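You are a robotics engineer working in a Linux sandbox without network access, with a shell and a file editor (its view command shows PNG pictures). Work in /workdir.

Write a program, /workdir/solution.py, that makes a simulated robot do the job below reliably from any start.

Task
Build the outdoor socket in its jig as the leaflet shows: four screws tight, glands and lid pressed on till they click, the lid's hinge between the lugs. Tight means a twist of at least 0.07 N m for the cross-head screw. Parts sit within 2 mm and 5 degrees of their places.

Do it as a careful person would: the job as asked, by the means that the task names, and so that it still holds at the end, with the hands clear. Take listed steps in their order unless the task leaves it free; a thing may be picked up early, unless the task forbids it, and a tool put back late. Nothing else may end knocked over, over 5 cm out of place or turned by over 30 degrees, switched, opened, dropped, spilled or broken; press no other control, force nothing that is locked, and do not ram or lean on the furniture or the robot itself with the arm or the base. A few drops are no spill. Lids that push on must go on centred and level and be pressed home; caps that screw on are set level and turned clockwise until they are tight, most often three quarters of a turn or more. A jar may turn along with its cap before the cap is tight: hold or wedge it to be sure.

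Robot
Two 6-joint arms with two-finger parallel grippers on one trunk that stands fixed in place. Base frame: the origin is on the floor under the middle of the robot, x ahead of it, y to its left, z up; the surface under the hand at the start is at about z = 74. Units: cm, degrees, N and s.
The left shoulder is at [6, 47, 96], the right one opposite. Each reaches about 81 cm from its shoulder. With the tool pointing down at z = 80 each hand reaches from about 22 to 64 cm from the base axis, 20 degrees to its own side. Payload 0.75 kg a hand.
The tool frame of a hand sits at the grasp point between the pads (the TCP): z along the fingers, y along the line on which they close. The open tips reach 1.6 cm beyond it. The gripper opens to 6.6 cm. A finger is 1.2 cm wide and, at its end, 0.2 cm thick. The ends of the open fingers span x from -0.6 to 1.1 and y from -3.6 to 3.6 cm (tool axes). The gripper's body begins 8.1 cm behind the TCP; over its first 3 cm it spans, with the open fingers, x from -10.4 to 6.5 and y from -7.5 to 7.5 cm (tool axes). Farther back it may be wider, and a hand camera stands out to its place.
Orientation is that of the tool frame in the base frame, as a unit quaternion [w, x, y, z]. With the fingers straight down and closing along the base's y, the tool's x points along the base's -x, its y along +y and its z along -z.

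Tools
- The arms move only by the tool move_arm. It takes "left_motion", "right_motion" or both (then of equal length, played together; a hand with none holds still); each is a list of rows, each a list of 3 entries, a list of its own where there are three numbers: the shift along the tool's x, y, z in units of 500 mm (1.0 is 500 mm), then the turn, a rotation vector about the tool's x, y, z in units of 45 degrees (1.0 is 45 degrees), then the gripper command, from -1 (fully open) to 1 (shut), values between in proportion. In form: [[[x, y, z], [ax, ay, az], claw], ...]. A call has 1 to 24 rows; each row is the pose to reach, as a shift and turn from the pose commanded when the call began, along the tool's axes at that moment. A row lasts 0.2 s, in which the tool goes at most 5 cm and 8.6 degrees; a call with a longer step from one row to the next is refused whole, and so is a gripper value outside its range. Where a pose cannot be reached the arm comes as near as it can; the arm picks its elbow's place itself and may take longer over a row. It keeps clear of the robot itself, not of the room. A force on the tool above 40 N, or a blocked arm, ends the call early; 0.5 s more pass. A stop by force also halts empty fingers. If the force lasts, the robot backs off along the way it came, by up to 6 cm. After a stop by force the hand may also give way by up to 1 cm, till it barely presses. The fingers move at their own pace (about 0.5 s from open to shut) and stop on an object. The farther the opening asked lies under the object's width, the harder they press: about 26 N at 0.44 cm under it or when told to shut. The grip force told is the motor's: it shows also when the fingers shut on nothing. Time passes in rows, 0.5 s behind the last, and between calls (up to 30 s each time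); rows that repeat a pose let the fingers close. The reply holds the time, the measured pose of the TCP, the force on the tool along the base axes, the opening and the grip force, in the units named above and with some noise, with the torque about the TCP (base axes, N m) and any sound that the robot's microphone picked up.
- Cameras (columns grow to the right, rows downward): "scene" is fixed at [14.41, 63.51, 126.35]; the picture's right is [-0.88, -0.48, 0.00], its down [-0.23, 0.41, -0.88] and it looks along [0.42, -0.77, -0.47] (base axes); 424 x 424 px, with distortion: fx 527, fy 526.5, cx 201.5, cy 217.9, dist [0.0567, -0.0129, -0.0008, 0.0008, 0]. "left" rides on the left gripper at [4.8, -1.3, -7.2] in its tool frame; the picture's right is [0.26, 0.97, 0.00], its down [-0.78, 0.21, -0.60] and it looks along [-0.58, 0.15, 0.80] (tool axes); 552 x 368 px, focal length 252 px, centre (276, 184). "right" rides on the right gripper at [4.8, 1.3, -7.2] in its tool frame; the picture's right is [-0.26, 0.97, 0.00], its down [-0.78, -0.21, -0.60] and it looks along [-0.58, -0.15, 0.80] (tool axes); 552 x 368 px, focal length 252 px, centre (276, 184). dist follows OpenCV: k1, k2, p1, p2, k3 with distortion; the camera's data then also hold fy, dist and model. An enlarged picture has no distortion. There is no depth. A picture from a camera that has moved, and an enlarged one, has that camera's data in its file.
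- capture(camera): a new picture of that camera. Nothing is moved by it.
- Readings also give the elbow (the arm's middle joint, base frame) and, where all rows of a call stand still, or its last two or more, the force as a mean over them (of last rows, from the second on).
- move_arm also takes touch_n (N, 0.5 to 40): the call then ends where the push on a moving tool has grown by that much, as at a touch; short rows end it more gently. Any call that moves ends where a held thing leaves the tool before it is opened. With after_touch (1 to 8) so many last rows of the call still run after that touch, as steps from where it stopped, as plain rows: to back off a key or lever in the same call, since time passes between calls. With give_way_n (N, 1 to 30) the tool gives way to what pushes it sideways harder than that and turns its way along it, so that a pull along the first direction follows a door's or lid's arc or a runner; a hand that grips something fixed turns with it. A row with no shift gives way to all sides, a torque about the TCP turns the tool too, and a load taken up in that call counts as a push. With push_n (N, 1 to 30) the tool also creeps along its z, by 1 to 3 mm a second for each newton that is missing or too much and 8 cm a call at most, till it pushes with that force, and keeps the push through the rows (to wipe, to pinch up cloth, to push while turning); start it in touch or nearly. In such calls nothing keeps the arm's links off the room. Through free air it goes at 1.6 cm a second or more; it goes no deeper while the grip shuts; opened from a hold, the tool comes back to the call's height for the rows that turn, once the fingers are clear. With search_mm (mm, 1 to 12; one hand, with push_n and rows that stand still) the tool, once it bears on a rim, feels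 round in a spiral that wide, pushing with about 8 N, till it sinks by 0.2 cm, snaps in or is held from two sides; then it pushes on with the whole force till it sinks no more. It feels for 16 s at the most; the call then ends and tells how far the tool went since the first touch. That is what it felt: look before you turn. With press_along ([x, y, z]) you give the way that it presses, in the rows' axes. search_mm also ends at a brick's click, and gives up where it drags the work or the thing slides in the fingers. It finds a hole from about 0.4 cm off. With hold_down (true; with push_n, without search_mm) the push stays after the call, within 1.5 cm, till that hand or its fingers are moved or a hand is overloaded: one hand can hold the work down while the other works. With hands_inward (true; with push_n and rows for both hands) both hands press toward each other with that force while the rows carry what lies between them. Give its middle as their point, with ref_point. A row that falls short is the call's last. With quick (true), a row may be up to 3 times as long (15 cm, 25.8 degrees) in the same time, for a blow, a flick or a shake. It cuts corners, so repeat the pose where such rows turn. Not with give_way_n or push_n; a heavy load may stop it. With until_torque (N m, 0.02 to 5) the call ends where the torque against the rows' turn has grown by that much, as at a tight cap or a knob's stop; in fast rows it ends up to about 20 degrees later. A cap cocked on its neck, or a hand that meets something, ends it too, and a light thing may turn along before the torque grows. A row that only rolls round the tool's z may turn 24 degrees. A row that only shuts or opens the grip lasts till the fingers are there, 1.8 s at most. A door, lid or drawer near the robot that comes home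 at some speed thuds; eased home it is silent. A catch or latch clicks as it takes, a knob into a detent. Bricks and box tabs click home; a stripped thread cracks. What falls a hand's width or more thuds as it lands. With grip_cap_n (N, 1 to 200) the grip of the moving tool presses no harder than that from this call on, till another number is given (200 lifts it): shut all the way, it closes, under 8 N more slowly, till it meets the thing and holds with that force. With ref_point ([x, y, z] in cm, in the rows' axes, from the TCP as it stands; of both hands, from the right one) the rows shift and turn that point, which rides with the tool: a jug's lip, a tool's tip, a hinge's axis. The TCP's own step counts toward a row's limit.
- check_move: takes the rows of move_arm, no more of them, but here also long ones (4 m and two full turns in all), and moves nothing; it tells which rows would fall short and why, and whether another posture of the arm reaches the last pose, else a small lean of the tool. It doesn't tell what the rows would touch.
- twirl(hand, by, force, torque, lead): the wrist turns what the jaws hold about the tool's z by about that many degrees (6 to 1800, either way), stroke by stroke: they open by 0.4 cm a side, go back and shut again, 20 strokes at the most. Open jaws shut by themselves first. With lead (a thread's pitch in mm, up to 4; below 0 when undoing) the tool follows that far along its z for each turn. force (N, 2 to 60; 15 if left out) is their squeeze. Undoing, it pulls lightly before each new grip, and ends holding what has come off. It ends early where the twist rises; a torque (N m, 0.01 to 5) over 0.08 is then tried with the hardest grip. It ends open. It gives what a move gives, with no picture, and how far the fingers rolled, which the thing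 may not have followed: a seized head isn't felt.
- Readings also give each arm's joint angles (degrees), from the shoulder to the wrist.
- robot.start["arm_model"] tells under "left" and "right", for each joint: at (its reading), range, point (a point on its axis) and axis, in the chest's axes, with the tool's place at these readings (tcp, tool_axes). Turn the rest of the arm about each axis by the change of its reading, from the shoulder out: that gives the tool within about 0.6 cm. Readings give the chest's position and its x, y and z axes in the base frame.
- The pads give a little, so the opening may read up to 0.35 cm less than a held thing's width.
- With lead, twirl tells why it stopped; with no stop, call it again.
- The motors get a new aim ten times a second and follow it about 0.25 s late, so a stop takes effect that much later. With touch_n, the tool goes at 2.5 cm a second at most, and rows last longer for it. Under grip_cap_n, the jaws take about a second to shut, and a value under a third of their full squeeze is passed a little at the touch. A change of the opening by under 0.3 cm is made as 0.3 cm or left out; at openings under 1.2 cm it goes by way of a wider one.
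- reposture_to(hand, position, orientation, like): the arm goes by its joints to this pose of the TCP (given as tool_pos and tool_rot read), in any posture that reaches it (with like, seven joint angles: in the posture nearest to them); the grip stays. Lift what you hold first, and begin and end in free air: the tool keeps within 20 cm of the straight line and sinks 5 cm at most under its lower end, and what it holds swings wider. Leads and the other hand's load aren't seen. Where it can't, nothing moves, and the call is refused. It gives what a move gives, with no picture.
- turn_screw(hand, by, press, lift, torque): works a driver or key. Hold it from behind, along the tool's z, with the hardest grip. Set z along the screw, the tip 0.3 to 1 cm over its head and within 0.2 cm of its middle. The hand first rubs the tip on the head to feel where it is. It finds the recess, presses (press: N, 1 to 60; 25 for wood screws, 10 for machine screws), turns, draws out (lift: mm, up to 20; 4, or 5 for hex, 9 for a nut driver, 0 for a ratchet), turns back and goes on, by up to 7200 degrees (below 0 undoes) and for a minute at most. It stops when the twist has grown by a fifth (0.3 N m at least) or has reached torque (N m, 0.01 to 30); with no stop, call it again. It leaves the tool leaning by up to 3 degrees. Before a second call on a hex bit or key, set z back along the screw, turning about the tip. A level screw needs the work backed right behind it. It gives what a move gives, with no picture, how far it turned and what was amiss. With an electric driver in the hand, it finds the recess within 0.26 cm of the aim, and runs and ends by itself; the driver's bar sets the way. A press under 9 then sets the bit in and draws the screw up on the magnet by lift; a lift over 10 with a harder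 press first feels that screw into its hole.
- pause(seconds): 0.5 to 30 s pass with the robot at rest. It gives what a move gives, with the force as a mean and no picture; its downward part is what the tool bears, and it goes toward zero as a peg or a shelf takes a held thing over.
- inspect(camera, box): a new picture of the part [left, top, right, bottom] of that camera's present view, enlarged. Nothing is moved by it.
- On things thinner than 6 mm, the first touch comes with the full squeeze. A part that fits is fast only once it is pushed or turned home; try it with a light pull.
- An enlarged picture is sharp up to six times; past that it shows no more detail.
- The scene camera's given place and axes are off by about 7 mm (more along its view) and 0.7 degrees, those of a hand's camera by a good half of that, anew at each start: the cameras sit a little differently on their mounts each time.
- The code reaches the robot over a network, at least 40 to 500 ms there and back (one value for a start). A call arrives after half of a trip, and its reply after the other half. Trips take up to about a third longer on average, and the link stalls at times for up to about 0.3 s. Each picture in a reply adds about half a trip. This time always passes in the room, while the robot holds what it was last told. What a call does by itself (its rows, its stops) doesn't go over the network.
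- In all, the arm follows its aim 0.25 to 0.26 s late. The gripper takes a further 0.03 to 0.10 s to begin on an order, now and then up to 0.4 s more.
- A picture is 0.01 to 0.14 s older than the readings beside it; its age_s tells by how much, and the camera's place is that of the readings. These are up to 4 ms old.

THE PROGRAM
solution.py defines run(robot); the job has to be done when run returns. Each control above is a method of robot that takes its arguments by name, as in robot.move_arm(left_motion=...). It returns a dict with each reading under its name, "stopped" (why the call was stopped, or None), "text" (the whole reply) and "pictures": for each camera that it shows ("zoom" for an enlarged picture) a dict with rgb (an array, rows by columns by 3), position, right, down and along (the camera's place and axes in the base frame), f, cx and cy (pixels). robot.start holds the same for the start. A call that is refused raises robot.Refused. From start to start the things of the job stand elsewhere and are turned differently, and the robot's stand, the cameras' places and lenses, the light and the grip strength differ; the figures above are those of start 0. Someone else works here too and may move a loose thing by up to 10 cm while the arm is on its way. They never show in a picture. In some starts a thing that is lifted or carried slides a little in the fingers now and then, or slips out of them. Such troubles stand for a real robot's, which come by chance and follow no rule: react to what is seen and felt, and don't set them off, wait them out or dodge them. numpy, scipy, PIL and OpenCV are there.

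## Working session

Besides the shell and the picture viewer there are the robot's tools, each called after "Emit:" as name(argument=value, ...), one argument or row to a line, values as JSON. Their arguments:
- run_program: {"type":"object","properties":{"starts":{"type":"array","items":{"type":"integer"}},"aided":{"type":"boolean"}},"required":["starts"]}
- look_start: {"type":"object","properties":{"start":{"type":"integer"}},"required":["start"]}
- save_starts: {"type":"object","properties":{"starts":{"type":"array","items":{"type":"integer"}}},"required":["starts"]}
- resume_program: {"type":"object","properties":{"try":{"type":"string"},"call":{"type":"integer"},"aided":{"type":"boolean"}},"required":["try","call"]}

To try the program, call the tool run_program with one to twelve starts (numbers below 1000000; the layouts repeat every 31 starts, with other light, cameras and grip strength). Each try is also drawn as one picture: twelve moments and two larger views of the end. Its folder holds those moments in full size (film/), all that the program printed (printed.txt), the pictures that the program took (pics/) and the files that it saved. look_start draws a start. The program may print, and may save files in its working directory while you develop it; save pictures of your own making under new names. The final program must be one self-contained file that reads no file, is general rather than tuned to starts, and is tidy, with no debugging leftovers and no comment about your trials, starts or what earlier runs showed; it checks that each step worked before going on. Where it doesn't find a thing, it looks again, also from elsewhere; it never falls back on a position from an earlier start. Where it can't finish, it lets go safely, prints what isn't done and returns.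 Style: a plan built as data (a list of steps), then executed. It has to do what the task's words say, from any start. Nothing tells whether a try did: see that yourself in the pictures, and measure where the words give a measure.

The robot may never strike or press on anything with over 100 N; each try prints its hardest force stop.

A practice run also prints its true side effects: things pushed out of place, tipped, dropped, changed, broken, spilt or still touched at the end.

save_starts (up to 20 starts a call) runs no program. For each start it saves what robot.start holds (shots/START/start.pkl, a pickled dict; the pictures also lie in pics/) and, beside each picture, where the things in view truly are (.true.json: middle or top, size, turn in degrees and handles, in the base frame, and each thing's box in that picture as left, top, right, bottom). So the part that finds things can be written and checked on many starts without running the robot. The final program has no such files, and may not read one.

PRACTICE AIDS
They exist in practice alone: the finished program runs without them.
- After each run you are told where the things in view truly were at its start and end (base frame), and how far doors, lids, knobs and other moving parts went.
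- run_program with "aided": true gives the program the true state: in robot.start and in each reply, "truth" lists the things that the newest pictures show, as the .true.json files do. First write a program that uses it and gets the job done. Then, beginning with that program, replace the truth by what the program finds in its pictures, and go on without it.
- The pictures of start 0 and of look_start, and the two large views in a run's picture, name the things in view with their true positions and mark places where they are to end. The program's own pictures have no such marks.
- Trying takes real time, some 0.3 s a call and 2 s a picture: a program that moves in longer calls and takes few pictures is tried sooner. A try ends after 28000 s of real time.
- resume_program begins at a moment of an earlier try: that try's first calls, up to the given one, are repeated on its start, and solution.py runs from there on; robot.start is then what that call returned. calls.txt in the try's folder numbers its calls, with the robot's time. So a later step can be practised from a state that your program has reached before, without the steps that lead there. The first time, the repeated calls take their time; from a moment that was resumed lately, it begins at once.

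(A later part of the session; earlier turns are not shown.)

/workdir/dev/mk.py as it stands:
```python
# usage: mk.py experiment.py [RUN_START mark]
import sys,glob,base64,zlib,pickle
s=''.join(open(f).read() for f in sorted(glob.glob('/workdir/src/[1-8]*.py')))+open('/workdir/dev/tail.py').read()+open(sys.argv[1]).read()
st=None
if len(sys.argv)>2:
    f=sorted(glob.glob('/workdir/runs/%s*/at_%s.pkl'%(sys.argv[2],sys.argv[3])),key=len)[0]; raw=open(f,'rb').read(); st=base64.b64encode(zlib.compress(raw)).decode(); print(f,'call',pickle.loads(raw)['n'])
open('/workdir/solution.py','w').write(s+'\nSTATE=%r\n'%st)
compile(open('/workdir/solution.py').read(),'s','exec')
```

View /tmp/a.png

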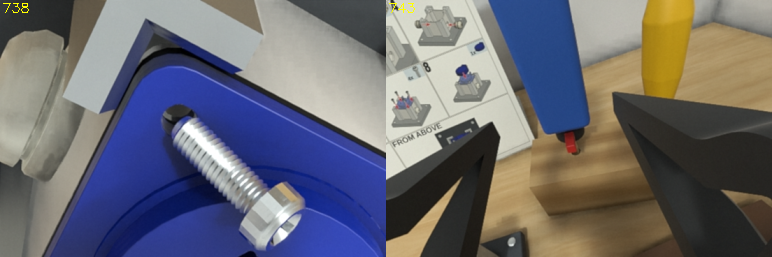

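```bash
cd /workdir; export OMP_NUM_THREADS=1 OPENBLAS_NUM_THREADS=1; grep -h "^TROUBLE" runs/07[89]_*/dev.txt runs/080_*/dev.txt runs/082_*/dev.txt runs/086_*/dev.txt | grep -v slipped | sed 's/TROUBLE in [0-9]* //' | sort | uniq -c | sort -rn; grep -B6 -A3 "SHORT" runs/07[89]_*/dev.txt runs/080_*/dev.txt runs/082_*/dev.txt runs/086_*/dev.txt | grep -v chi | cut -c1-260 | head -40; cat dev/full.py
```

```text
      5 stand screw 1 in its hole : there is no room to move the screw 1 to
      4 stand screw 4 in its hole : the right hand has met something
      2 stand screw 4 in its hole : there is no place to put the screw 4 down
      2 stand screw 4 in its hole : the screw 4 does not sit right
      2 stand screw 1 in its hole : the screw 1 does not show
      2 press in the right gland : the right gland did not click
      2 press in the right gland : the right arm fell short of a pose
      2 lay the terminal strip into its pocket : the right arm fell short of a pose
      1 stand screw 4 in its hole : the right arm was stopped on its way: stopped in row 23 (right hand): the force on the tool passed its limit at 44 N (the readings are from after the stop); the commanded pose is now the measured one
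      1 stand screw 4 in its hole : the right arm was stopped on its way: stopped in row 18 (right hand): the force on the tool passed its limit at 43 N (the readings are from after the stop); the commanded pose is now the measured one
      1 stand screw 1 in its hole : screw 1 does not go into its hole
      1 stand screw 1 in its hole : no hand gets at screw 1
      1 stand screw 1 in its hole : could not find the screw 1
      1 press in the right gland : there is no free way for the right arm
      1 press in the left gland : the right arm fell short of a pose
      1 press in the left gland : the left arm was stopped: stopped in row 8 (left hand): the force on the tool passed its limit at 41 N (the readings are from after the stop); the commanded pose is now the measured one
      1 lay the terminal strip into its pocket : there is no free way for the left arm
      1 lay the terminal strip into its pocket : the terminal strip cannot be lined up
      1 lay the terminal strip into its pocket : the left arm fell short of a pose
      1 lay the terminal strip into its pocket : the box has turned in the fingers
      1 drive screw 1 tight : screw 1 did not run in tight
runs/079_start300/dev.txt-  doubt 0.10
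runs/079_start300/dev.txt-  doubt 0.10
runs/079_start300/dev.txt-  doubt 0.10
runs/079_start300/dev.txt-  doubt 0.10
runs/079_start300/dev.txt-  [287] CHECK right hand would fall short: row 16 (row 16: the arm can't take that pose from this posture; short by 0.7 cm and 2.0 degrees; another posture of the arm reaches the last pose)
runs/079_start300/dev.txt-  [288] CHECK right hand would fall short: row 15 (row 15: the arm can't take that pose from this posture; short by 0.7 cm and 2.0 degrees; another posture of the arm reaches the last pose)
runs/079_start300/dev.txt:  [292] SHORT ["right hand out of reach, approached as far as the arm can: row 7 (row 7: the arm can't take that pose from this posture; short by 1.5 cm and 4.0 degrees)"]
runs/079_start300/dev.txt-TROUBLE in 5 press in the right gland : the right arm fell short of a pose
runs/079_start300/dev.txt-  [298 p80] r sees right gland 0.76 n237 reach 0.6 d [ 0.02 -0.04 -0.02] [-3.4 -0.3 -1.9]
runs/079_start300/dev.txt-  doubt 0.10
--
runs/080_start308/dev.txt-  [161 p46] r sees terminal strip 0.97 n240 reach 2.5 d [-0.22  0.92 -0.03] [ 0.5  0.1 -1.9]
runs/080_start308/dev.txt-  [164 p47] r sees electric driver 0.89 n426 reach 0.2 d [-0.04  0.01  0.03] [ 0.1  0.1 -0.1]
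runs/080_start308/dev.txt-  [165 p48] r sees terminal strip 0.96 n260 reach 1.5 d [0.07 0.05 0.02] [-0.5 -0.3  0.2]
runs/080_start308/dev.txt-  [171 p49] r sees terminal strip 0.50 n261 reach 2.5 d [ 0.27 -1.67 -1.73] [ 5.4 -1.  -1.3]
runs/080_start308/dev.txt:  [174] SHORT ['left hand out of reach, approached as far as the arm can: row 21 (row 21: the arm would meet the other arm; short by 1.1 cm and 0.0 degrees)']
runs/080_start308/dev.txt-TROUBLE in 4 lay the terminal strip into its pocket : the left arm fell short of a pose
runs/080_start308/dev.txt-  [176] CHECK left hand would fall short: row 1, 2 (row 1: the arm would meet the other arm; short by 3.0 cm and 3.0 degrees; another posture of the arm reaches the last pose)
runs/080_start308/dev.txt-  [177] CHECK left hand would fall short: row 7, 8, 9, 10 (row 7: the arm would meet the other arm; short by 1.5 cm and 1.0 degrees; another posture of the arm reaches the last pose)
--
runs/080_start308/dev.txt-  [607 p160] l sees terminal strip 0.96 n273 reach 1.1 d [-0.71  0.38 -0.11] [ 1.1 -0.4  1.6]
runs/080_start308/dev.txt-  review insert 680 240 (np.int64(332), np.float64(0.0))
runs/080_start308/dev.txt-  review lid 569 342 (np.int64(363), np.float64(0.0))
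runs/080_start308/dev.txt-[608] plan ('terminal strip', (False,), 'right', 36, array([0. , 0. , 0.6]), 'F', array([29., -9.]), -180, array([ 0.  ,  0.59, -0.81]), False)
runs/080_start308/dev.txt-[609] jaws (4.6, 4.57)
runs/080_start308/dev.txt:  [615] SHORT ["right hand out of reach, approached as far as the arm can: row 19 (row 19: the arm would meet the robot's body; short by 0.6 cm and 0.0 degrees)"]
runs/080_start308/dev.txt-TROUBLE in 4 lay the terminal strip into its pocket : the right arm fell short of a pose
runs/080_start308/dev.txt-  review insert 680 266 (np.int64(240), np.float64(0.0))
runs/080_start308/dev.txt-  review lid 569 333 (np.int64(342), np.float64(0.0))
runs/080_start308/dev.txt-[617] plan ('terminal strip', (False,), 'right', 36, array([0. , 0. , 0.6]), 'F', array([29., -9.]), 180, array([ 0.  ,  0.59, -0.81]), False)
runs/080_start308/dev.txt-[619] jaws (4.6, 4.57)
runs/080_start308/dev.txt-  [622 p161] r sees terminal strip 0.72 n430 reach 1.3 d [-0.06  0.01  0.15] [-1.   0.8  0.4]
runs/080_start308/dev.txt:  [623] SHORT ["right hand out of reach, approached as far as the arm can: row 1 (row 1: the arm would meet the robot's body; short by 1.0 cm and 1.0 degrees)"]
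runs/080_start308/dev.txt-TROUBLE in 4 lay the terminal strip into its pocket : the right arm fell short of a pose
runs/080_start308/dev.txt-  review insert 680 279 (np.int64(266), np.float64(0.0))
runs/080_start308/dev.txt-  review lid 569 338 (np.int64(333), np.float64(0.0))
--
runs/082_start315/dev.txt-MARK s6 call 333 clock 543.3
runs/082_start315/dev.txt-STEP 6 press in the left gland
runs/082_start315/dev.txt-  review insert 2574 1575 (np.int64(1569), np.float64(0.0))
def experiment(b):
    import time,traceback
    for k,(task,step,*args) in enumerate(make_plan(b)):
        if k<(b.extra or 0): continue
        b.extra=k; mark(b,'s%d'%k); print('STEP',k,task); t0=time.process_time()
        for attempt in range(10):
            try: step(*args); break
            except (Trouble,b.robot.Refused) as e: print('TROUBLE in',k,task,':',e)
        else: b.give_up(); return
        print('CPU %.0f'%(time.process_time()-t0))
    print('ALL DONE')
```

```bash
cd /workdir; export OMP_NUM_THREADS=1 OPENBLAS_NUM_THREADS=1; python3 dev/clean.py; cp solution.py /tmp/clean_v2.py; python3 dev/mk.py dev/full.py
```

```text
attrs never read set()
globals never read []
2647 lines; over 120: 0 prints 3
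```

Emit:
run_program(
  starts=[368,369,370,371,372,373,374,375,376,377,378,379],
  aided=true,
)

```text
start 368: the program ran to its end; ended at 1695 s after 1081 calls; force stops 0; side effects: none; picture: runs/091_start368/film.png
truly, at the start (base frame, cm): large socket box middle [33.8, 13.8, 76.5], turned 65.0 degrees; terminal strip middle [62.8, -10.8, 74.7], turned 36.0 degrees; large gasket middle [59.6, 31.1, 75.4], turned -99.0 degrees; large socket insert middle [39.4, -3.4, 76.2], turned -38.0 degrees; large cable gland middle [44.3, -20.1, 75.5], turned 86.0 degrees; large cable gland middle [43.8, -27.3, 75.5], turned 86.0 degrees; cross-head screw middle [40.3, -18.0, 75.2], turned 86.0 degrees; cross-head screw middle [40.0, -21.6, 75.2], turned 86.0 degrees; cross-head screw middle [39.7, -25.2, 75.2], turned 86.0 degrees; large socket lid middle [46.9, 17.9, 74.6], turned 146.0 degrees; electric cross screwdriver middle [58.8, -20.9, 89.9], turned -74.0 degrees; screw stand middle [42.0, -23.6, 74.6], turned -94.0 degrees; way bar (green end pushed in: it drives in; red: o middle [58.4, -21.0, 84.8], slid to 0.5 (shut -0.5, open 0.5); electric cross screwdriver shaft middle [58.9, -20.9, 79.5], turned to -0.0 degrees (shut 0.0, open 360.0); cross screwdriver middle [61.2, -28.9, 84.1], turned -74.0 degrees; tool block middle [60.1, -24.9, 77.5], turned -74.0 degrees
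truly, at the end (base frame, cm): large socket box middle [50.4, -5.0, 77.9], turned 90.0 degrees; large gasket middle [50.4, -5.0, 80.5], turned 180.0 degrees; large socket insert middle [50.6, -5.0, 79.9], turned -90.0 degrees; large cable gland middle [50.4, -1.7, 77.3], turned 0.0 degrees; large cable gland middle [50.4, -8.2, 77.3], turned 0.0 degrees; cross-head screw middle [52.7, -2.7, 80.4], turned -152.0 degrees; cross-head screw middle [52.7, -7.3, 80.4], turned -138.0 degrees; cross-head screw middle [48.1, -2.7, 80.4], turned 149.0 degrees; cross-head screw middle [48.1, -7.3, 80.4], turned 158.0 degrees; large socket lid middle [50.4, -5.0, 81.6], turned -89.0 degrees; screw stand middle [41.6, -23.6, 74.6], turned -96.0 degrees; spring clip middle [45.4, 43.4, 77.7], turned -90.0 degrees; electric cross screwdriver middle [59.0, -20.7, 89.9], turned -84.0 degrees; spring clip middle [45.4, 47.8, 77.7], turned -90.0 degrees; way bar (green end pushed in: it drives in; red: o middle [58.5, -20.8, 84.9], slid to 0.5 (shut -0.5, open 0.5); cross screwdriver middle [61.2, -28.9, 84.1], turned -74.0 degrees
truly, parts that move: way bar (green end pushed in: it drives in; red: o slides from -5 (shut) to 5 (open) mm: 5 at the start, 5 to 5 on the way, 5 at the end; electric cross screwdriver shaft turns from 0 (shut) to 360 (open) degrees: -0 at the start, -9757.3 to 0.3 on the way, -9754.9 at the end
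TROUBLE in 12 stand screw 4 in its hole : screw 4 does not go into its hole
ALL DONE

start 369: the program ran to its end; ended at 1782 s after 1050 calls; force stops 0; side effects: none; picture: runs/091_start369/film.png
truly, at the start (base frame, cm): large socket box middle [37.1, 14.7, 76.5], turned 170.0 degrees; terminal strip middle [49.7, 19.9, 74.7], turned -126.0 degrees; large gasket middle [51.6, 31.0, 75.4], turned -114.0 degrees; large socket insert middle [62.2, 7.6, 76.2], turned 164.0 degrees; large cable gland middle [54.9, -20.3, 75.5], turned 93.0 degrees; large cable gland middle [55.3, -27.5, 75.5], turned 93.0 degrees; large socket lid middle [66.5, 21.0, 74.6], turned -119.0 degrees; electric cross screwdriver middle [65.9, -22.8, 89.9], turned -93.0 degrees; screw stand middle [53.1, -24.2, 74.6], turned -87.0 degrees; way bar (green end pushed in: it drives in; red: o middle [65.5, -22.8, 84.8], slid to 0.5 (shut -0.5, open 0.5); cross screwdriver middle [65.6, -31.2, 84.1], turned -93.0 degrees; gasket rest middle [51.6, 31.0, 74.6], turned -114.0 degrees
truly, at the end (base frame, cm): large socket box middle [55.4, -5.1, 77.9], turned 90.0 degrees; terminal strip middle [55.5, -5.1, 76.4], turned 179.0 degrees; large gasket middle [55.4, -5.0, 80.5], turned 90.0 degrees; large socket insert middle [55.6, -5.1, 79.9], turned -90.0 degrees; large cable gland middle [55.4, -1.8, 77.3], turned 0.0 degrees; large cable gland middle [55.4, -8.3, 77.3], turned 0.0 degrees; cross-head screw middle [57.7, -2.8, 80.4], turned -58.0 degrees; cross-head screw middle [57.7, -7.3, 80.4], turned -86.0 degrees; cross-head screw middle [53.2, -2.8, 80.4], turned -128.0 degrees; cross-head screw middle [53.2, -7.3, 80.4], turned -47.0 degrees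; large socket lid middle [55.4, -5.1, 81.6], turned -90.0 degrees; spring clip middle [50.4, 43.4, 77.7], turned -90.0 degrees; gasket rest middle [51.5, 31.0, 74.6], turned -114.0 degrees; screw stand middle [53.2, -24.0, 74.6], turned -88.0 degrees; electric cross screwdriver middle [66.0, -22.8, 89.9], turned -78.0 degrees; cross screwdriver middle [65.5, -31.2, 84.1], turned -92.0 degrees
truly, parts that move: way bar (green end pushed in: it drives in; red: o slides from -5 (shut) to 5 (open) mm: 5 at the start, 5 to 5 on the way, 5 at the end; electric cross screwdriver shaft turns from 0 (shut) to 360 (open) degrees: -0 at the start, -9731.4 to 0.1 on the way, -9731.4 at the end
TROUBLE in 7 lay the gasket on the box : the gasket slipped out of the fingers
ALL DONE

start 370: the program ran to its end; ended at 1822 s after 1076 calls; force stops 0; side effects: none; picture: runs/091_start370/film.png
truly, at the start (base frame, cm): large socket box middle [42.3, 18.9, 76.5], turned 1.0 degrees; terminal strip middle [60.9, -3.9, 74.7], turned -3.0 degrees; large gasket middle [54.2, 32.1, 75.4], turned -59.0 degrees; large socket insert middle [35.6, 4.5, 76.2], turned -38.0 degrees; large cable gland middle [41.2, -20.1, 75.5], turned 115.0 degrees; large cable gland middle [44.2, -26.7, 75.5], turned 115.0 degrees; cross-head screw middle [36.6, -20.2, 75.2], turned 115.0 degrees; cross-head screw middle [38.1, -23.5, 75.2], turned 115.0 degrees; cross-head screw middle [39.7, -26.8, 75.2], turned 115.0 degrees; cross-head screw middle [41.2, -30.0, 75.2], turned 115.0 degrees; large socket lid middle [62.0, 17.1, 74.6], turned -56.0 degrees; screw stand middle [40.9, -24.3, 74.6], turned -65.0 degrees; electric cross screwdriver middle [59.7, -25.7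, 89.9], turned -70.0 degrees; gasket rest middle [54.2, 32.1, 74.6], turned -59.0 degrees; way bar (green end pushed in: it drives in; red: o middle [59.2, -25.9, 84.8], slid to 0.5 (shut -0.5, open 0.5); spring clip middle [45.4, 43.4, 77.7], turned -90.0 degrees
truly, at the end (base frame, cm): large socket box middle [50.4, -5.0, 77.9], turned -90.0 degrees; large gasket middle [50.4, -5.0, 80.5], turned -90.0 degrees; large socket insert middle [50.5, -5.0, 79.9], turned -90.0 degrees; large cable gland middle [50.4, -1.7, 77.3], turned -180.0 degrees; large cable gland middle [50.4, -8.2, 77.3], turned 0.0 degrees; cross-head screw middle [52.7, -2.7, 80.4], turned 180.0 degrees; cross-head screw middle [52.7, -7.2, 80.4], turned -122.0 degrees; cross-head screw middle [48.1, -2.7, 80.4], turned 173.0 degrees; cross-head screw middle [48.1, -7.3, 80.4], turned -175.0 degrees; large socket lid middle [50.4, -5.0, 81.6], turned -90.0 degrees; screw stand middle [40.7, -24.2, 74.6], turned -65.0 degrees; spring clip middle [45.4, 43.4, 77.7], turned -90.0 degrees; electric cross screwdriver middle [60.1, -25.6, 89.9], turned -85.0 degrees; spring clip middle [45.4, 47.8, 77.7], turned -90.0 degrees; way bar (green end pushed in: it drives in; red: o middle [59.4, -25.7, 84.9], slid to 0.5 (shut -0.5, open 0.5); cross screwdriver middle [62.6, -33.5, 84.1], turned -70.0 degrees
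truly, parts that move: way bar (green end pushed in: it drives in; red: o slides from -5 (shut) to 5 (open) mm: 5 at the start, 5 to 5 on the way, 5 at the end; electric cross screwdriver shaft turns from 0 (shut) to 360 (open) degrees: -0 at the start, -9465 to 4.9 on the way, -9462.4 at the end
ALL DONE

start 371: the program ran to its end; ended at 1808 s after 1011 calls; force stops 0; side effects: none; picture: runs/091_start371/film.png
truly, at the start (base frame, cm): large socket box middle [30.3, -2.8, 76.5], turned -103.0 degrees; terminal strip middle [61.5, 0.8, 74.7], turned 167.0 degrees; large gasket middle [41.3, 5.2, 75.4], turned -93.0 degrees; large socket insert middle [36.4, -12.7, 76.2], turned -8.0 degrees; large cable gland middle [42.4, -28.9, 75.5], turned 58.0 degrees; large cable gland middle [38.5, -35.0, 75.5], turned 58.0 degrees; cross-head screw middle [39.8, -25.2, 75.2], turned 58.0 degrees; cross-head screw middle [37.9, -28.2, 75.2], turned 58.0 degrees; cross-head screw middle [35.9, -31.2, 75.2], turned 58.0 degrees; cross-head screw middle [34.0, -34.3, 75.2], turned 58.0 degrees; large socket lid middle [54.4, 10.0, 74.6], turned -97.0 degrees; electric cross screwdriver middle [60.6, -30.7, 89.9], turned -88.0 degrees; gasket rest middle [41.3, 5.2, 74.6], turned -93.0 degrees; cross screwdriver middle [61.0, -39.1, 84.1], turned -88.0 degrees; way bar (green end pushed in: it drives in; red: o middle [60.1, -30.7, 84.8], slid to 0.5 (shut -0.5, open 0.5); screw stand middle [38.7, -31.0, 74.6], turned -122.0 degrees
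truly, at the end (base frame, cm): large socket box middle [50.4, -15.0, 77.9], turned -90.0 degrees; terminal strip middle [50.3, -15.0, 76.4], turned -180.0 degrees; large gasket middle [50.4, -15.0, 80.5], turned 90.0 degrees; large socket insert middle [50.5, -15.0, 79.9], turned -90.0 degrees; large cable gland middle [50.3, -11.7, 77.3], turned -180.0 degrees; large cable gland middle [50.4, -18.3, 77.3], turned -180.0 degrees; cross-head screw middle [52.6, -12.7, 80.4], turned 142.0 degrees; cross-head screw middle [52.6, -17.3, 80.4], turned 149.0 degrees; cross-head screw middle [48.1, -12.7, 80.4], turned 33.0 degrees; cross-head screw middle [48.1, -17.3, 80.4], turned 112.0 degrees; large socket lid middle [50.3, -15.0, 81.6], turned -89.0 degrees; screw stand middle [39.0, -30.9, 74.6], turned -123.0 degrees; spring clip middle [45.4, 33.4, 77.7], turned -90.0 degrees; spring clip middle [45.4, 37.8, 77.7], turned -90.0 degrees; pillar thumb nut middle [45.4, 42.2, 76.7], turned 90.0 degrees; electric cross screwdriver middle [60.7, -30.4, 89.9], turned -100.0 degrees
truly, parts that move: way bar (green end pushed in: it drives in; red: o slides from -5 (shut) to 5 (open) mm: 5 at the start, 5 to 5 on the way, 5 at the end; electric cross screwdriver shaft turns from 0 (shut) to 360 (open) degrees: -0 at the start, -9514.8 to -0 on the way, -9513.7 at the end
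TROUBLE in 7 lay the gasket on the box : the jig does not show
ALL DONE

start 372: the program ran to its end; ended at 1606 s after 951 calls; force stops 0; side effects: none; picture: runs/091_start372/film.png
truly, at the start (base frame, cm): large socket box middle [32.4, -10.4, 76.5], turned 174.0 degrees; terminal strip middle [47.1, 7.4, 74.7], turned 89.0 degrees; large gasket middle [38.7, 15.2, 75.4], turned -66.0 degrees; large socket insert middle [61.3, -7.2, 76.2], turned -1.0 degrees; large cable gland middle [45.4, -25.1, 75.5], turned 66.0 degrees; large cable gland middle [42.5, -31.7, 75.5], turned 66.0 degrees; cross-head screw middle [42.2, -21.8, 75.2], turned 66.0 degrees; cross-head screw middle [40.8, -25.1, 75.2], turned 66.0 degrees; cross-head screw middle [39.4, -28.4, 75.2], turned 66.0 degrees; large socket lid middle [54.3, 13.6, 74.6], turned -57.0 degrees; gasket rest middle [38.7, 15.2, 74.6], turned -66.0 degrees; electric cross screwdriver middle [60.5, -20.0, 89.9], turned -97.0 degrees; screw stand middle [42.1, -27.7, 74.6], turned -114.0 degrees; cross screwdriver middle [59.6, -28.3, 84.1], turned -97.0 degrees; way bar (green end pushed in: it drives in; red: o middle [60.0, -19.9, 84.8], slid to 0.5 (shut -0.5, open 0.5); electric cross screwdriver shaft middle [60.6, -20.0, 79.5], turned to -0.0 degrees (shut 0.0, open 360.0)
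truly, at the end (base frame, cm): large socket box middle [50.5, -5.0, 77.9], turned -90.0 degrees; terminal strip middle [50.4, -5.0, 76.4], turned 0.0 degrees; large gasket middle [50.5, -5.0, 80.5], turned 0.0 degrees; large socket insert middle [50.6, -5.0, 79.9], turned -90.0 degrees; large cable gland middle [50.4, -1.8, 77.3], turned -180.0 degrees; large cable gland middle [50.5, -8.3, 77.3], turned -180.0 degrees; cross-head screw middle [52.7, -2.7, 80.4], turned -168.0 degrees; cross-head screw middle [52.7, -7.3, 80.4], turned -153.0 degrees; cross-head screw middle [48.2, -2.8, 80.4], turned 137.0 degrees; cross-head screw middle [48.2, -7.3, 80.4], turned 106.0 degrees; large socket lid middle [50.4, -5.0, 81.6], turned -90.0 degrees; screw stand middle [41.7, -27.5, 74.6], turned -113.0 degrees; gasket rest middle [38.6, 15.3, 74.6], turned -66.0 degrees; cross screwdriver middle [59.6, -28.3, 84.1], turned -97.0 degrees; electric cross screwdriver middle [60.7, -19.9, 89.9], turned -83.0 degrees; way bar (green end pushed in: it drives in; red: o middle [60.1, -20.0, 84.9], slid to 0.5 (shut -0.5, open 0.5)
truly, parts that move: way bar (green end pushed in: it drives in; red: o slides from -5 (shut) to 5 (open) mm: 5 at the start, 5 to 5 on the way, 5 at the end; electric cross screwdriver shaft turns from 0 (shut) to 360 (open) degrees: -0 at the start, -9635.7 to 1.6 on the way, -9635.7 at the end
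TROUBLE in 4 lay the terminal strip into its pocket : the jig does not show
TROUBLE in 7 lay the gasket on the box : the gasket slipped out of the fingers
ALL DONE

start 373: the program ran to its end; ended at 2197 s after 1158 calls; force stops 0; side effects: none; picture: runs/091_start373/film.png
truly, at the start (base frame, cm): large socket box middle [36.7, 33.6, 76.5], turned 61.0 degrees; terminal strip middle [36.1, 18.6, 74.7], turned -125.0 degrees; large gasket middle [44.0, 22.9, 75.4], turned -123.0 degrees; large socket insert middle [40.9, 9.6, 76.2], turned 102.0 degrees; large cable gland middle [43.3, -19.3, 75.5], turned 63.0 degrees; large cable gland middle [40.0, -25.7, 75.5], turned 63.0 degrees; cross-head screw middle [40.4, -15.8, 75.2], turned 63.0 degrees; cross-head screw middle [38.7, -19.0, 75.2], turned 63.0 degrees; cross-head screw middle [37.1, -22.2, 75.2], turned 63.0 degrees; cross-head screw middle [35.4, -25.4, 75.2], turned 63.0 degrees; large socket lid middle [57.5, 22.8, 74.6], turned 52.0 degrees; gasket rest middle [44.0, 22.9, 74.6], turned -123.0 degrees; screw stand middle [39.8, -21.7, 74.6], turned -117.0 degrees; electric cross screwdriver middle [60.3, -21.0, 89.9], turned -93.0 degrees; way bar (green end pushed in: it drives in; red: o middle [59.9, -20.9, 84.8], slid to 0.5 (shut -0.5, open 0.5); spring clip middle [45.4, 43.4, 77.7], turned -90.0 degrees
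truly, at the end (base frame, cm): large socket box middle [50.5, -5.0, 77.9], turned -90.0 degrees; terminal strip middle [50.4, -5.0, 76.4], turned 0.0 degrees; large gasket middle [50.4, -5.0, 80.5], turned 90.0 degrees; large socket insert middle [50.5, -5.0, 79.9], turned -90.0 degrees; large cable gland middle [50.5, -1.7, 77.3], turned 180.0 degrees; large cable gland middle [50.4, -8.2, 77.3], turned 180.0 degrees; cross-head screw middle [52.7, -2.7, 80.4], turned -60.0 degrees; cross-head screw middle [52.7, -7.2, 80.4], turned -159.0 degrees; cross-head screw middle [48.2, -2.7, 80.4], turned 59.0 degrees; cross-head screw middle [48.2, -7.2, 80.4], turned 97.0 degrees; large socket lid middle [50.4, -5.0, 81.6], turned -90.0 degrees; screw stand middle [39.8, -21.2, 74.6], turned -118.0 degrees; spring clip middle [45.4, 43.4, 77.7], turned -90.0 degrees; gasket rest middle [43.9, 22.8, 74.6], turned -123.0 degrees; electric cross screwdriver middle [60.6, -20.8, 89.9], turned -93.0 degrees; spring clip middle [45.4, 47.8, 77.7], turned -90.0 degrees
truly, parts that move: way bar (green end pushed in: it drives in; red: o slides from -5 (shut) to 5 (open) mm: 5 at the start, 5 to 5 on the way, 5 at the end; electric cross screwdriver shaft turns from 0 (shut) to 360 (open) degrees: -0 at the start, -9578.7 to 2.8 on the way, -9578.7 at the end
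TROUBLE in 5 press in the right gland : there is no free way for the right arm
TROUBLE in 5 press in the right gland : there is no free way for the right arm
TROUBLE in 8 set the insert on the gasket : the insert slipped out of the fingers
TROUBLE in 8 set the insert on the gasket : the insert slipped out of the fingers
TROUBLE in 11 stand screw 3 in its hole : the screw 3 slipped out of the fingers
ALL DONE

start 374: the program ran to its end; ended at 1727 s after 1077 calls; force stops 0; side effects: none; picture: runs/091_start374/film.png
truly, at the start (base frame, cm): large socket box middle [43.6, 9.9, 76.5], turned -98.0 degrees; terminal strip middle [39.0, -14.9, 74.7], turned -84.0 degrees; large gasket middle [42.9, 24.9, 75.4], turned -68.0 degrees; large socket insert middle [62.4, 6.9, 76.2], turned -35.0 degrees; large cable gland middle [48.0, -25.3, 75.5], turned 94.0 degrees; large cable gland middle [48.5, -32.5, 75.5], turned 94.0 degrees; large socket lid middle [61.5, 18.2, 74.6], turned -36.0 degrees; gasket rest middle [42.9, 24.9, 74.6], turned -68.0 degrees; electric cross screwdriver middle [61.3, -18.0, 89.9], turned -104.0 degrees; cross screwdriver middle [59.5, -26.1, 84.1], turned -104.0 degrees; screw stand middle [46.2, -29.1, 74.6], turned -86.0 degrees; way bar (green end pushed in: it drives in; red: o middle [60.9, -17.9, 84.8], slid to 0.5 (shut -0.5, open 0.5); electric cross screwdriver shaft middle [61.4, -18.0, 79.5], turned to -0.0 degrees (shut 0.0, open 360.0); tool block middle [60.4, -22.1, 77.5], turned -104.0 degrees; spring clip middle [45.4, 43.4, 77.7], turned -90.0 degrees
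truly, at the end (base frame, cm): large socket box middle [50.4, -5.0, 77.9], turned -90.0 degrees; terminal strip middle [50.5, -5.1, 76.4], turned 180.0 degrees; large gasket middle [50.4, -5.0, 80.5], turned 0.0 degrees; large socket insert middle [50.5, -5.0, 79.9], turned -90.0 degrees; large cable gland middle [50.4, -1.7, 77.3], turned 180.0 degrees; large cable gland middle [50.4, -8.3, 77.3], turned 0.0 degrees; cross-head screw middle [52.7, -2.7, 80.4], turned 173.0 degrees; cross-head screw middle [52.7, -7.3, 80.4], turned 57.0 degrees; cross-head screw middle [48.2, -2.7, 80.4], turned 23.0 degrees; cross-head screw middle [48.2, -7.3, 80.4], turned -161.0 degrees; large socket lid middle [50.4, -5.0, 81.6], turned -89.0 degrees; gasket rest middle [42.9, 24.9, 74.6], turned -69.0 degrees; spring clip middle [45.4, 43.4, 77.7], turned -90.0 degrees; screw stand middle [46.0, -29.1, 74.6], turned -87.0 degrees; spring clip middle [45.4, 47.8, 77.7], turned -90.0 degrees; cross screwdriver middle [59.5, -26.1, 84.1], turned -104.0 degrees
truly, parts that move: way bar (green end pushed in: it drives in; red: o slides from -5 (shut) to 5 (open) mm: 5 at the start, 5 to 5 on the way, 5 at the end; electric cross screwdriver shaft turns from 0 (shut) to 360 (open) degrees: -0 at the start, -10874 to -0 on the way, -10873.5 at the end
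TROUBLE in 7 lay the gasket on the box : the gasket slipped out of the fingers
TROUBLE in 8 set the insert on the gasket : the insert slipped out of the fingers
TROUBLE in 16 drive screw 3 tight : screw 3 did not run in tight
ALL DONE

start 375: the program ran to its end; ended at 1566 s after 920 calls; force stops 0; side effects: none; picture: runs/091_start375/film.png
truly, at the start (base frame, cm): large socket box middle [38.3, -6.9, 76.5], turned -104.0 degrees; terminal strip middle [46.3, -16.4, 74.7], turned -82.0 degrees; large gasket middle [64.3, 26.6, 75.4], turned -127.0 degrees; large socket insert middle [65.0, -4.6, 76.2], turned -102.0 degrees; large cable gland middle [52.1, -28.1, 75.5], turned 84.0 degrees; large cable gland middle [51.3, -35.2, 75.5], turned 84.0 degrees; cross-head screw middle [48.1, -25.8, 75.2], turned 84.0 degrees; cross-head screw middle [47.7, -29.4, 75.2], turned 84.0 degrees; cross-head screw middle [46.9, -36.5, 75.2], turned 84.0 degrees; large socket lid middle [57.6, 13.0, 74.6], turned 42.0 degrees; electric cross screwdriver middle [64.8, -31.2, 89.9], turned -93.0 degrees; screw stand middle [49.7, -31.5, 74.6], turned -96.0 degrees; way bar (green end pushed in: it drives in; red: o middle [64.4, -31.2, 84.8], slid to 0.5 (shut -0.5, open 0.5); cross screwdriver middle [64.6, -39.6, 84.1], turned -93.0 degrees; electric cross screwdriver shaft middle [64.9, -31.2, 79.5], turned to -0.0 degrees (shut 0.0, open 360.0); tool block middle [64.8, -35.4, 77.5], turned -93.0 degrees
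truly, at the end (base frame, cm): large socket box middle [55.4, -10.0, 77.9], turned -90.0 degrees; terminal strip middle [55.4, -10.0, 76.4], turned -179.0 degrees; large gasket middle [55.4, -10.0, 80.5], turned 90.0 degrees; large socket insert middle [55.5, -10.0, 79.9], turned -90.0 degrees; large cable gland middle [55.4, -6.8, 77.3], turned 0.0 degrees; large cable gland middle [55.4, -13.3, 77.3], turned 0.0 degrees; cross-head screw middle [57.7, -7.8, 80.4], turned -165.0 degrees; cross-head screw middle [57.7, -12.3, 80.4], turned -131.0 degrees; cross-head screw middle [53.1, -7.8, 80.4], turned -179.0 degrees; cross-head screw middle [53.1, -12.3, 80.4], turned -147.0 degrees; large socket lid middle [55.4, -10.0, 81.6], turned -89.0 degrees; spring clip middle [50.4, 38.4, 77.7], turned -90.0 degrees; spring clip middle [50.4, 42.8, 77.7], turned -90.0 degrees; screw stand middle [49.8, -31.2, 74.6], turned -96.0 degrees; pillar thumb nut middle [50.4, 47.2, 76.7], turned 90.0 degrees; electric cross screwdriver middle [65.1, -31.0, 89.9], turned -98.0 degrees
truly, parts that move: way bar (green end pushed in: it drives in; red: o slides from -5 (shut) to 5 (open) mm: 5 at the start, 5 to 5 on the way, 5 at the end; electric cross screwdriver shaft turns from 0 (shut) to 360 (open) degrees: -0 at the start, -9546.3 to 1.9 on the way, -9544.8 at the end
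ALL DONE

start 376: the program ran to its end; ended at 1606 s after 1004 calls; force stops 0; side effects: none; picture: runs/091_start376/film.png
truly, at the start (base frame, cm): large socket box middle [52.3, 10.6, 76.5], turned -3.0 degrees; terminal strip middle [60.8, 14.6, 74.7], turned 46.0 degrees; large gasket middle [44.7, 27.9, 75.4], turned -123.0 degrees; large socket insert middle [27.0, 1.4, 76.2], turned -141.0 degrees; large cable gland middle [50.2, -25.2, 75.5], turned 99.0 degrees; large cable gland middle [51.3, -32.3, 75.5], turned 99.0 degrees; cross-head screw middle [45.7, -24.1, 75.2], turned 99.0 degrees; cross-head screw middle [46.3, -27.7, 75.2], turned 99.0 degrees; cross-head screw middle [46.9, -31.2, 75.2], turned 99.0 degrees; cross-head screw middle [47.5, -34.8, 75.2], turned 99.0 degrees; large socket lid middle [56.2, 23.9, 74.6], turned -90.0 degrees; electric cross screwdriver middle [59.7, -19.4, 89.9], turned -88.0 degrees; way bar (green end pushed in: it drives in; red: o middle [59.3, -19.4, 84.8], slid to 0.5 (shut -0.5, open 0.5); cross screwdriver middle [60.1, -27.7, 84.1], turned -88.0 degrees; screw stand middle [48.8, -29.2, 74.6], turned -81.0 degrees; gasket rest middle [44.7, 27.9, 74.6], turned -123.0 degrees
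truly, at the end (base frame, cm): large socket box middle [50.4, -5.0, 77.9], turned -90.0 degrees; terminal strip middle [50.4, -5.0, 76.4], turned 180.0 degrees; large gasket middle [50.4, -5.0, 80.5], turned -90.0 degrees; large socket insert middle [50.5, -5.0, 79.9], turned -90.0 degrees; large cable gland middle [50.4, -1.8, 77.3], turned 180.0 degrees; large cable gland middle [50.4, -8.3, 77.3], turned 0.0 degrees; cross-head screw middle [52.7, -2.7, 80.4], turned -141.0 degrees; cross-head screw middle [52.7, -7.3, 80.4], turned -84.0 degrees; cross-head screw middle [48.1, -2.7, 80.4], turned -2.0 degrees; cross-head screw middle [48.1, -7.3, 80.4], turned -58.0 degrees; large socket lid middle [50.4, -5.0, 81.6], turned -89.0 degrees; spring clip middle [45.4, 43.4, 77.7], turned -90.0 degrees; gasket rest middle [44.6, 27.9, 74.6], turned -123.0 degrees; spring clip middle [45.4, 47.8, 77.7], turned -90.0 degrees; electric cross screwdriver middle [59.8, -19.1, 89.9], turned -88.0 degrees; screw stand middle [48.5, -28.9, 74.6], turned -79.0 degrees
truly, parts that move: way bar (green end pushed in: it drives in; red: o slides from -5 (shut) to 5 (open) mm: 5 at the start, 5 to 5 on the way, 5 at the end; electric cross screwdriver shaft turns from 0 (shut) to 360 (open) degrees: -0 at the start, -9459.4 to -0 on the way, -9458.6 at the end
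ALL DONE

start 377: the program ran to its end; ended at 1705 s after 1093 calls; force stops 0; side effects: none; picture: runs/091_start377/film.png
truly, at the start (base frame, cm): large socket box middle [51.6, 8.7, 76.5], turned -56.0 degrees; terminal strip middle [65.2, 6.3, 74.7], turned 146.0 degrees; large gasket middle [43.1, 23.2, 75.4], turned -85.0 degrees; large socket insert middle [49.7, 36.6, 76.2], turned -88.0 degrees; large cable gland middle [46.0, -24.7, 75.5], turned 92.0 degrees; large cable gland middle [46.2, -31.9, 75.5], turned 92.0 degrees; cross-head screw middle [41.7, -23.0, 75.2], turned 92.0 degrees; cross-head screw middle [41.8, -26.6, 75.2], turned 92.0 degrees; cross-head screw middle [41.9, -30.2, 75.2], turned 92.0 degrees; cross-head screw middle [42.0, -33.8, 75.2], turned 92.0 degrees; large socket lid middle [57.0, 23.2, 74.6], turned -174.0 degrees; electric cross screwdriver middle [59.8, -24.1, 89.9], turned -89.0 degrees; way bar (green end pushed in: it drives in; red: o middle [59.3, -24.1, 84.8], slid to 0.5 (shut -0.5, open 0.5); screw stand middle [44.1, -28.5, 74.6], turned -88.0 degrees; cross screwdriver middle [60.0, -32.4, 84.1], turned -89.0 degrees; electric cross screwdriver shaft middle [59.9, -24.0, 79.5], turned to -0.0 degrees (shut 0.0, open 360.0)
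truly, at the end (base frame, cm): large socket box middle [50.4, -5.0, 77.9], turned 90.0 degrees; terminal strip middle [50.5, -5.0, 76.4], turned 0.0 degrees; large gasket middle [50.4, -5.0, 80.5], turned -90.0 degrees; large socket insert middle [50.6, -5.0, 79.9], turned -90.0 degrees; large cable gland middle [50.5, -1.7, 77.3], turned 180.0 degrees; large cable gland middle [50.4, -8.2, 77.3], turned 0.0 degrees; cross-head screw middle [52.7, -2.7, 80.4], turned -142.0 degrees; cross-head screw middle [52.7, -7.3, 80.4], turned -131.0 degrees; cross-head screw middle [48.2, -2.7, 80.4], turned 165.0 degrees; cross-head screw middle [48.2, -7.2, 80.4], turned 155.0 degrees; large socket lid middle [50.4, -5.0, 81.6], turned -90.0 degrees; spring clip middle [45.3, 43.4, 77.7], turned -90.0 degrees; screw stand middle [44.1, -28.5, 74.6], turned -90.0 degrees; gasket rest middle [43.1, 23.2, 74.6], turned -85.0 degrees; electric cross screwdriver middle [60.0, -24.1, 89.9], turned -90.0 degrees; spring clip middle [45.4, 47.8, 77.7], turned -90.0 degrees
truly, parts that move: way bar (green end pushed in: it drives in; red: o slides from -5 (shut) to 5 (open) mm: 5 at the start, 5 to 5 on the way, 5 at the end; electric cross screwdriver shaft turns from 0 (shut) to 360 (open) degrees: -0 at the start, -9561.8 to -0 on the way, -9561.4 at the end
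TROUBLE in 7 lay the gasket on the box : the jig does not show
TROUBLE in 8 set the insert on the gasket : there is no free way for the left arm
TROUBLE in 8 set the insert on the gasket : there is no free way for the left arm
ALL DONE

start 378: the program ran to its end; ended at 1909 s after 1059 calls; force stops 0; side effects: none; picture: runs/091_start378/film.png
truly, at the start (base frame, cm): large socket box middle [51.3, 11.2, 76.5], turned 176.0 degrees; terminal strip middle [39.4, 8.5, 74.7], turned -20.0 degrees; large gasket middle [35.1, 23.2, 75.4], turned -61.0 degrees; large socket insert middle [62.7, 8.1, 76.2], turned 77.0 degrees; large cable gland middle [40.0, -16.5, 75.5], turned 105.0 degrees; large cable gland middle [41.9, -23.4, 75.5], turned 105.0 degrees; cross-head screw middle [35.5, -15.8, 75.2], turned 105.0 degrees; cross-head screw middle [36.4, -19.3, 75.2], turned 105.0 degrees; cross-head screw middle [37.4, -22.8, 75.2], turned 105.0 degrees; large socket lid middle [61.5, 21.3, 74.6], turned 141.0 degrees; gasket rest middle [35.1, 23.2, 74.6], turned -61.0 degrees; screw stand middle [39.1, -20.5, 74.6], turned -75.0 degrees; electric cross screwdriver middle [65.1, -25.2, 89.9], turned -120.0 degrees; spring clip middle [45.4, 43.4, 77.7], turned -90.0 degrees; cross screwdriver middle [61.0, -32.5, 84.1], turned -120.0 degrees; way bar (green end pushed in: it drives in; red: o middle [64.8, -25.0, 84.8], slid to 0.5 (shut -0.5, open 0.5)
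truly, at the end (base frame, cm): large socket box middle [50.4, -5.0, 77.9], turned -90.0 degrees; terminal strip middle [50.4, -5.0, 76.4], turned 0.0 degrees; large gasket middle [50.4, -5.0, 80.5], turned -91.0 degrees; large socket insert middle [50.5, -5.0, 79.9], turned -90.0 degrees; large cable gland middle [50.4, -1.8, 77.3], turned 180.0 degrees; large cable gland middle [50.4, -8.3, 77.3], turned 180.0 degrees; cross-head screw middle [52.7, -2.7, 80.4], turned -109.0 degrees; cross-head screw middle [52.7, -7.3, 80.4], turned -121.0 degrees; cross-head screw middle [48.2, -2.7, 80.4], turned 151.0 degrees; cross-head screw middle [48.2, -7.3, 80.4], turned 156.0 degrees; large socket lid middle [50.4, -5.0, 81.6], turned -89.0 degrees; gasket rest middle [35.1, 23.3, 74.6], turned -61.0 degrees; screw stand middle [38.7, -20.0, 74.6], turned -76.0 degrees; spring clip middle [45.4, 43.4, 77.7], turned -90.0 degrees; spring clip middle [45.4, 47.8, 77.7], turned -90.0 degrees; cross screwdriver middle [61.0, -32.5, 84.1], turned -120.0 degrees
truly, parts that move: way bar (green end pushed in: it drives in; red: o slides from -5 (shut) to 5 (open) mm: 5 at the start, 5 to 5 on the way, 5 at the end; electric cross screwdriver shaft turns from 0 (shut) to 360 (open) degrees: -0 at the start, -9435.5 to -0 on the way, -9434.6 at the end
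TROUBLE in 7 lay the gasket on the box : the gasket slipped out of the fingers
TROUBLE in 8 set the insert on the gasket : the insert slipped out of the fingers
TROUBLE in 8 set the insert on the gasket : the insert slipped out of the fingers
ALL DONE

start 379: the program ran to its end; ended at 2086 s after 986 calls; force stops 0; side effects: none; picture: runs/091_start379/film.png
truly, at the start (base frame, cm): large socket box middle [46.7, 11.4, 76.5], turned -57.0 degrees; terminal strip middle [32.0, 15.6, 74.7], turned -89.0 degrees; large gasket middle [37.9, 23.6, 75.4], turned -89.0 degrees; large socket insert middle [58.7, -6.4, 76.3], turned 58.0 degrees; large cable gland middle [41.8, -17.9, 75.5], turned 60.0 degrees; large cable gland middle [38.2, -24.2, 75.5], turned 60.0 degrees; cross-head screw middle [39.1, -14.3, 75.2], turned 60.0 degrees; cross-head screw middle [37.3, -17.4, 75.2], turned 60.0 degrees; large socket lid middle [48.4, 24.6, 74.6], turned -127.0 degrees; gasket rest middle [37.9, 23.6, 74.6], turned -89.0 degrees; screw stand middle [38.2, -20.1, 74.6], turned -120.0 degrees; electric cross screwdriver middle [59.7, -25.3, 89.9], turned -68.0 degrees; spring clip middle [45.4, 43.4, 77.7], turned -90.0 degrees; way bar (green end pushed in: it drives in; red: o middle [59.3, -25.5, 84.8], slid to 0.5 (shut -0.5, open 0.5)
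truly, at the end (base frame, cm): large socket box middle [50.4, -5.0, 77.9], turned -90.0 degrees; terminal strip middle [50.4, -5.0, 76.4], turned 180.0 degrees; large gasket middle [50.4, -5.0, 80.5], turned -90.0 degrees; large socket insert middle [50.6, -5.0, 79.9], turned -90.0 degrees; large cable gland middle [50.4, -1.7, 77.3], turned 0.0 degrees; large cable gland middle [50.4, -8.3, 77.3], turned 180.0 degrees; cross-head screw middle [52.7, -2.7, 80.4], turned -82.0 degrees; cross-head screw middle [52.7, -7.3, 80.4], turned -10.0 degrees; cross-head screw middle [48.2, -2.7, 80.4], turned 118.0 degrees; cross-head screw middle [48.2, -7.3, 80.4], turned 29.0 degrees; large socket lid middle [50.4, -5.0, 81.6], turned -89.0 degrees; gasket rest middle [37.8, 23.6, 74.6], turned -89.0 degrees; electric cross screwdriver middle [59.9, -25.2, 89.9], turned -55.0 degrees; screw stand middle [38.1, -19.8, 74.6], turned -121.0 degrees; spring clip middle [45.4, 43.4, 77.7], turned -90.0 degrees; way bar (green end pushed in: it drives in; red: o middle [59.5, -25.5, 84.9], slid to 0.5 (shut -0.5, open 0.5)
truly, parts that move: way bar (green end pushed in: it drives in; red: o slides from -5 (shut) to 5 (open) mm: 5 at the start, 5 to 5 on the way, 5 at the end; electric cross screwdriver shaft turns from 0 (shut) to 360 (open) degrees: -0 at the start, -9746 to 0.3 on the way, -9746 at the end
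ALL DONE
```

```bash
cd /workdir; for r in 371 372 377; do echo == $r; grep -B7 -A4 "the jig does not show" runs/091_start$r/dev.txt | cut -c1-170; done; echo == 374; awk '/^STEP 16/{p=1} /^STEP 17/{p=0} p' runs/091_start374/dev.txt | grep  "feel\|settle\|drive \[\|line up\|TROUB\|click\|screw 3\|swing" | cut -c1-130
```

```text
== 371
   bearing 3 [-2.8  0.4  5.9] [-0.37  0.43  0.3 ] [ 0.21 -0.18 -0.31  0.23  0.1  -0.19]
   bearing 4 [0.8 1.6 0.2] [ 0.03 -0.06 -0.25] [ 0.19 -0.07 -0.37  0.23  0.13 -0.19]
   bearing 5 [-0.6  0.6  3.9] [-0.27  0.13  0.21] [ 0.25 -0.18 -0.37  0.27  0.21 -0.2 ]
[418] settle (array([-0.27,  0.12,  0.22]), array([0.03, 0.2 , 0.21]))
  [419 p110] r sees gasket 0.87 n456 reach 0.2 d [-0.01  0.03  0.01] [0.9 0.3 0.5]
  [420 p111] r sees jig 0.74 n697 reach 0.1 d [-0.17  0.21  0.2 ] [0.1 0.  0.2]
    chi 67.4 [ 0.17 -0.21 -0.2  -0.05 -0.03 -0.23] [0.01 0.01 0.01 0.1  0.1  0.07] [-0.4  0.3 -0.5  0.6 -0.5 -4.  -0.2  0.  -0.1]
TROUBLE in 7 lay the gasket on the box : the jig does not show
  [423 p112] r sees gasket 1.00 n505 reach 0.6 d [0.02 0.01 0.01] [ 0.6 -0.2 -0.4]
  doubt 0.30
  [427 p113] r sees jig 0.69 n993 reach 1.0 d [-0.03 -0.   -0.08] [ 0.3 -0.   0. ]
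    chi 1.4 [ 0.03  0.    0.08 -0.3   0.03 -0.03] [0.01 0.01 0.02 0.13 0.11 0.09] [-0.3  0.2 -0.5  0.6 -0.4 -4.  -0.1  0.1 -0.1]
== 372
  [223 p56] r sees terminal strip 0.97 n370 reach 0.2 d [ 0.01 -0.    0.02] [-0.1 -0.4 -0. ]
  [224 p57] r sees jig 0.80 n884 reach 0.2 d [0.06 0.11 0.03] [ 0.3 -0.1  0.4]
    chi 9.8 [-0.06 -0.11 -0.03 -0.26  0.13 -0.4 ] [0.01 0.01 0.01 0.11 0.1  0.1 ] [-0.3 -0.2 -0.   1.8 -1.2 -0.1 -0.1  0.2 -0. ]
  line up [-0.12 -0.09 -0.13] [-0.1 -0.5  0. ]
  [225 p58] r sees terminal strip 0.97 n366 reach 0.2 d [ 0. -0.  0.] [-0.1 -0.1 -0. ]
  [226 p59] r sees jig 0.80 n899 reach 0.1 d [0.15 0.22 0.24] [ 0.5 -0.4  0.3]
    chi 87.2 [-0.15 -0.22 -0.24 -0.53  0.43 -0.28] [0.01 0.01 0.01 0.11 0.1  0.09] [-0.3 -0.  -0.1  1.8 -1.1 -0.1 -0.2  0.2  0. ]
TROUBLE in 4 lay the terminal strip into its pocket : the jig does not show
  [230 p60] r sees terminal strip 0.83 n361 reach 0.6 d [ 0.11  0.11 -0.19] [ 3.4 -2.5  0.5]
  doubt 0.31
  [234 p61] r sees jig 0.81 n780 reach 0.9 d [-0.06 -0.12 -0.02] [-0.   0.2 -0.1]
    chi 0.5 [ 0.06  0.12  0.02  0.04 -0.19  0.12] [0.01 0.01 0.02 0.12 0.11 0.1 ] [-0.2 -0.2 -0.   1.7 -1.3 -0.1 -0.1  0.2 -0. ]
== 377
   bearing 3 [0.1 0.8 0.5] [-0.05 -0.14 -0.16] [ 0.06  0.11 -0.02  0.15  0.12 -0.04]
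   bearing 4 [0.9 1.4 0.6] [-0.09  0.14  0.  ] [ 0.09  0.09  0.03  0.16  0.05 -0.04]
   bearing 5 [0.9 1.  1. ] [0.01 0.06 0.07] [ 0.09  0.14 -0.13  0.15  0.19 -0.09]
[414] settle (array([0.01, 0.06, 0.08]), array([-0.19,  0.04,  0.14]))
  [415 p103] r sees gasket 0.97 n359 reach 0.2 d [ 0.   -0.01  0.01] [-0.4  0.1  0.1]
  [416 p104] r sees jig 0.68 n490 reach 0.1 d [-0.2  -0.27 -0.22] [-0.7  0.6 -0.2]
    chi 79.6 [ 0.2   0.27  0.22  0.66 -0.56  0.2 ] [0.01 0.01 0.03 0.11 0.11 0.09] [-0.5 -0.2  0.5  1.3 -0.3  0.7  0.2  0.  -0. ]
TROUBLE in 7 lay the gasket on the box : the jig does not show
  [419 p105] r sees gasket 1.00 n382 reach 0.6 d [-0.01  0.01 -0.03] [ 0.3  0.2 -0. ]
  doubt 0.30
  [422 p106] r sees jig 0.75 n798 reach 1.0 d [-0.18 -0.24 -0.22] [-0.5  0.5 -0.2]
    chi 2.4 [ 0.18  0.24  0.22  0.51 -0.45  0.19] [0.01 0.01 0.03 0.14 0.12 0.09] [-0.5 -0.3  0.5  1.3 -0.6  0.6  0.1  0.   0. ]
== 374
STEP 16 drive screw 3 tight
  [875 p232] r sees screw 3 0.66 n92 reach 0.4 d [ 0.03 -0.01 -0.03] [ 0.  -0.1 -0. ]
  line up [0.11 0.4  1.77] [ 0.2 -1.   0.4]
[878] settle (array([ 0.  , -0.16,  0.09]), array([ 0.19, -0.14, -0.23]))
  line up [ 0.04 -0.1   0.06] [ 0.2 -0.2 -0.4]
[886] settle (array([ 0.36, -0.34, -0.01]), array([-0.18,  0.14, -0.52]))
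   feel left -0.31 short -0.15 [ 0.3  -0.42 -0.15] [ 0.2 -0.5  0.9]
   feel left -0.51 short -0.15 [ 0.33 -0.36 -0.15] [-0.5 -1.1  2.4]
[894] settle (array([-0.37,  0.29,  0.04]), array([ 0.22, -0.01,  0.42]))
   feel left -0.26 short -0.14 [-0.34  0.34 -0.14] [ 0.1 -0.   0.3]
   feel left -0.46 short -0.68 [-0.35  0.23 -0.68] [ 1.6  0.4 -2. ]
   feel left -0.66 short -0.73 [-0.36  0.25 -0.73] [ 0.3  0.1 -0.5]
   feel left -0.86 short -0.73 [-0.27  0.26 -0.73] [0.3 0.  0.3]
   feel left -1.06 short -0.73 [-0.19  0.26 -0.73] [0.5 1.1 1.2]
[904] settle (array([-0.08, -0.02,  0.06]), array([ 0.09, -0.18, -0.14]))
   feel left -0.24 short -0.10 [-0.01 -0.06 -0.1 ] [-0.4 -1.   0.7]
   feel left -0.44 short -0.16 [ 0.03 -0.05 -0.16] [-1.  -1.8  2.1]
   drive [-0.96 -0.85 -3.52] [ 0.19 -0.13  2.04]
  swing 0.84 n290 ev 134 tilt 8
TROUBLE in 16 drive screw 3 tight : screw 3 did not run in tight
  [916 p239] r sees screw 3 0.71 n95 reach 0.4 d [ 0.   -0.04 -0.04] [ 0.1 -0.1 -0. ]
  line up [-0.18  0.37  1.48] [0.5 0.2 1. ]
[920] settle (array([-0.09,  0.07,  0.14]), array([ 0.13, -0.26, -0.15]))
  line up [-0.02  0.01  0.11] [-0.1 -0.2  0.1]
[924] settle (array([ 0.02, -0.09,  0.02]), array([ 0.19, -0.1 , -0.14]))
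   feel left -0.28 short -0.20 [ 0.04 -0.01 -0.2 ] [-0.9 -0.1  1.1]
   feel left -0.48 short -0.20 [ 0.06  0.   -0.2 ] [-1.6 -0.   1.6]
  [929]  heard: click
   drive [-0.06  0.03 -0.75] [-0.13 -0.49 10.19]
```

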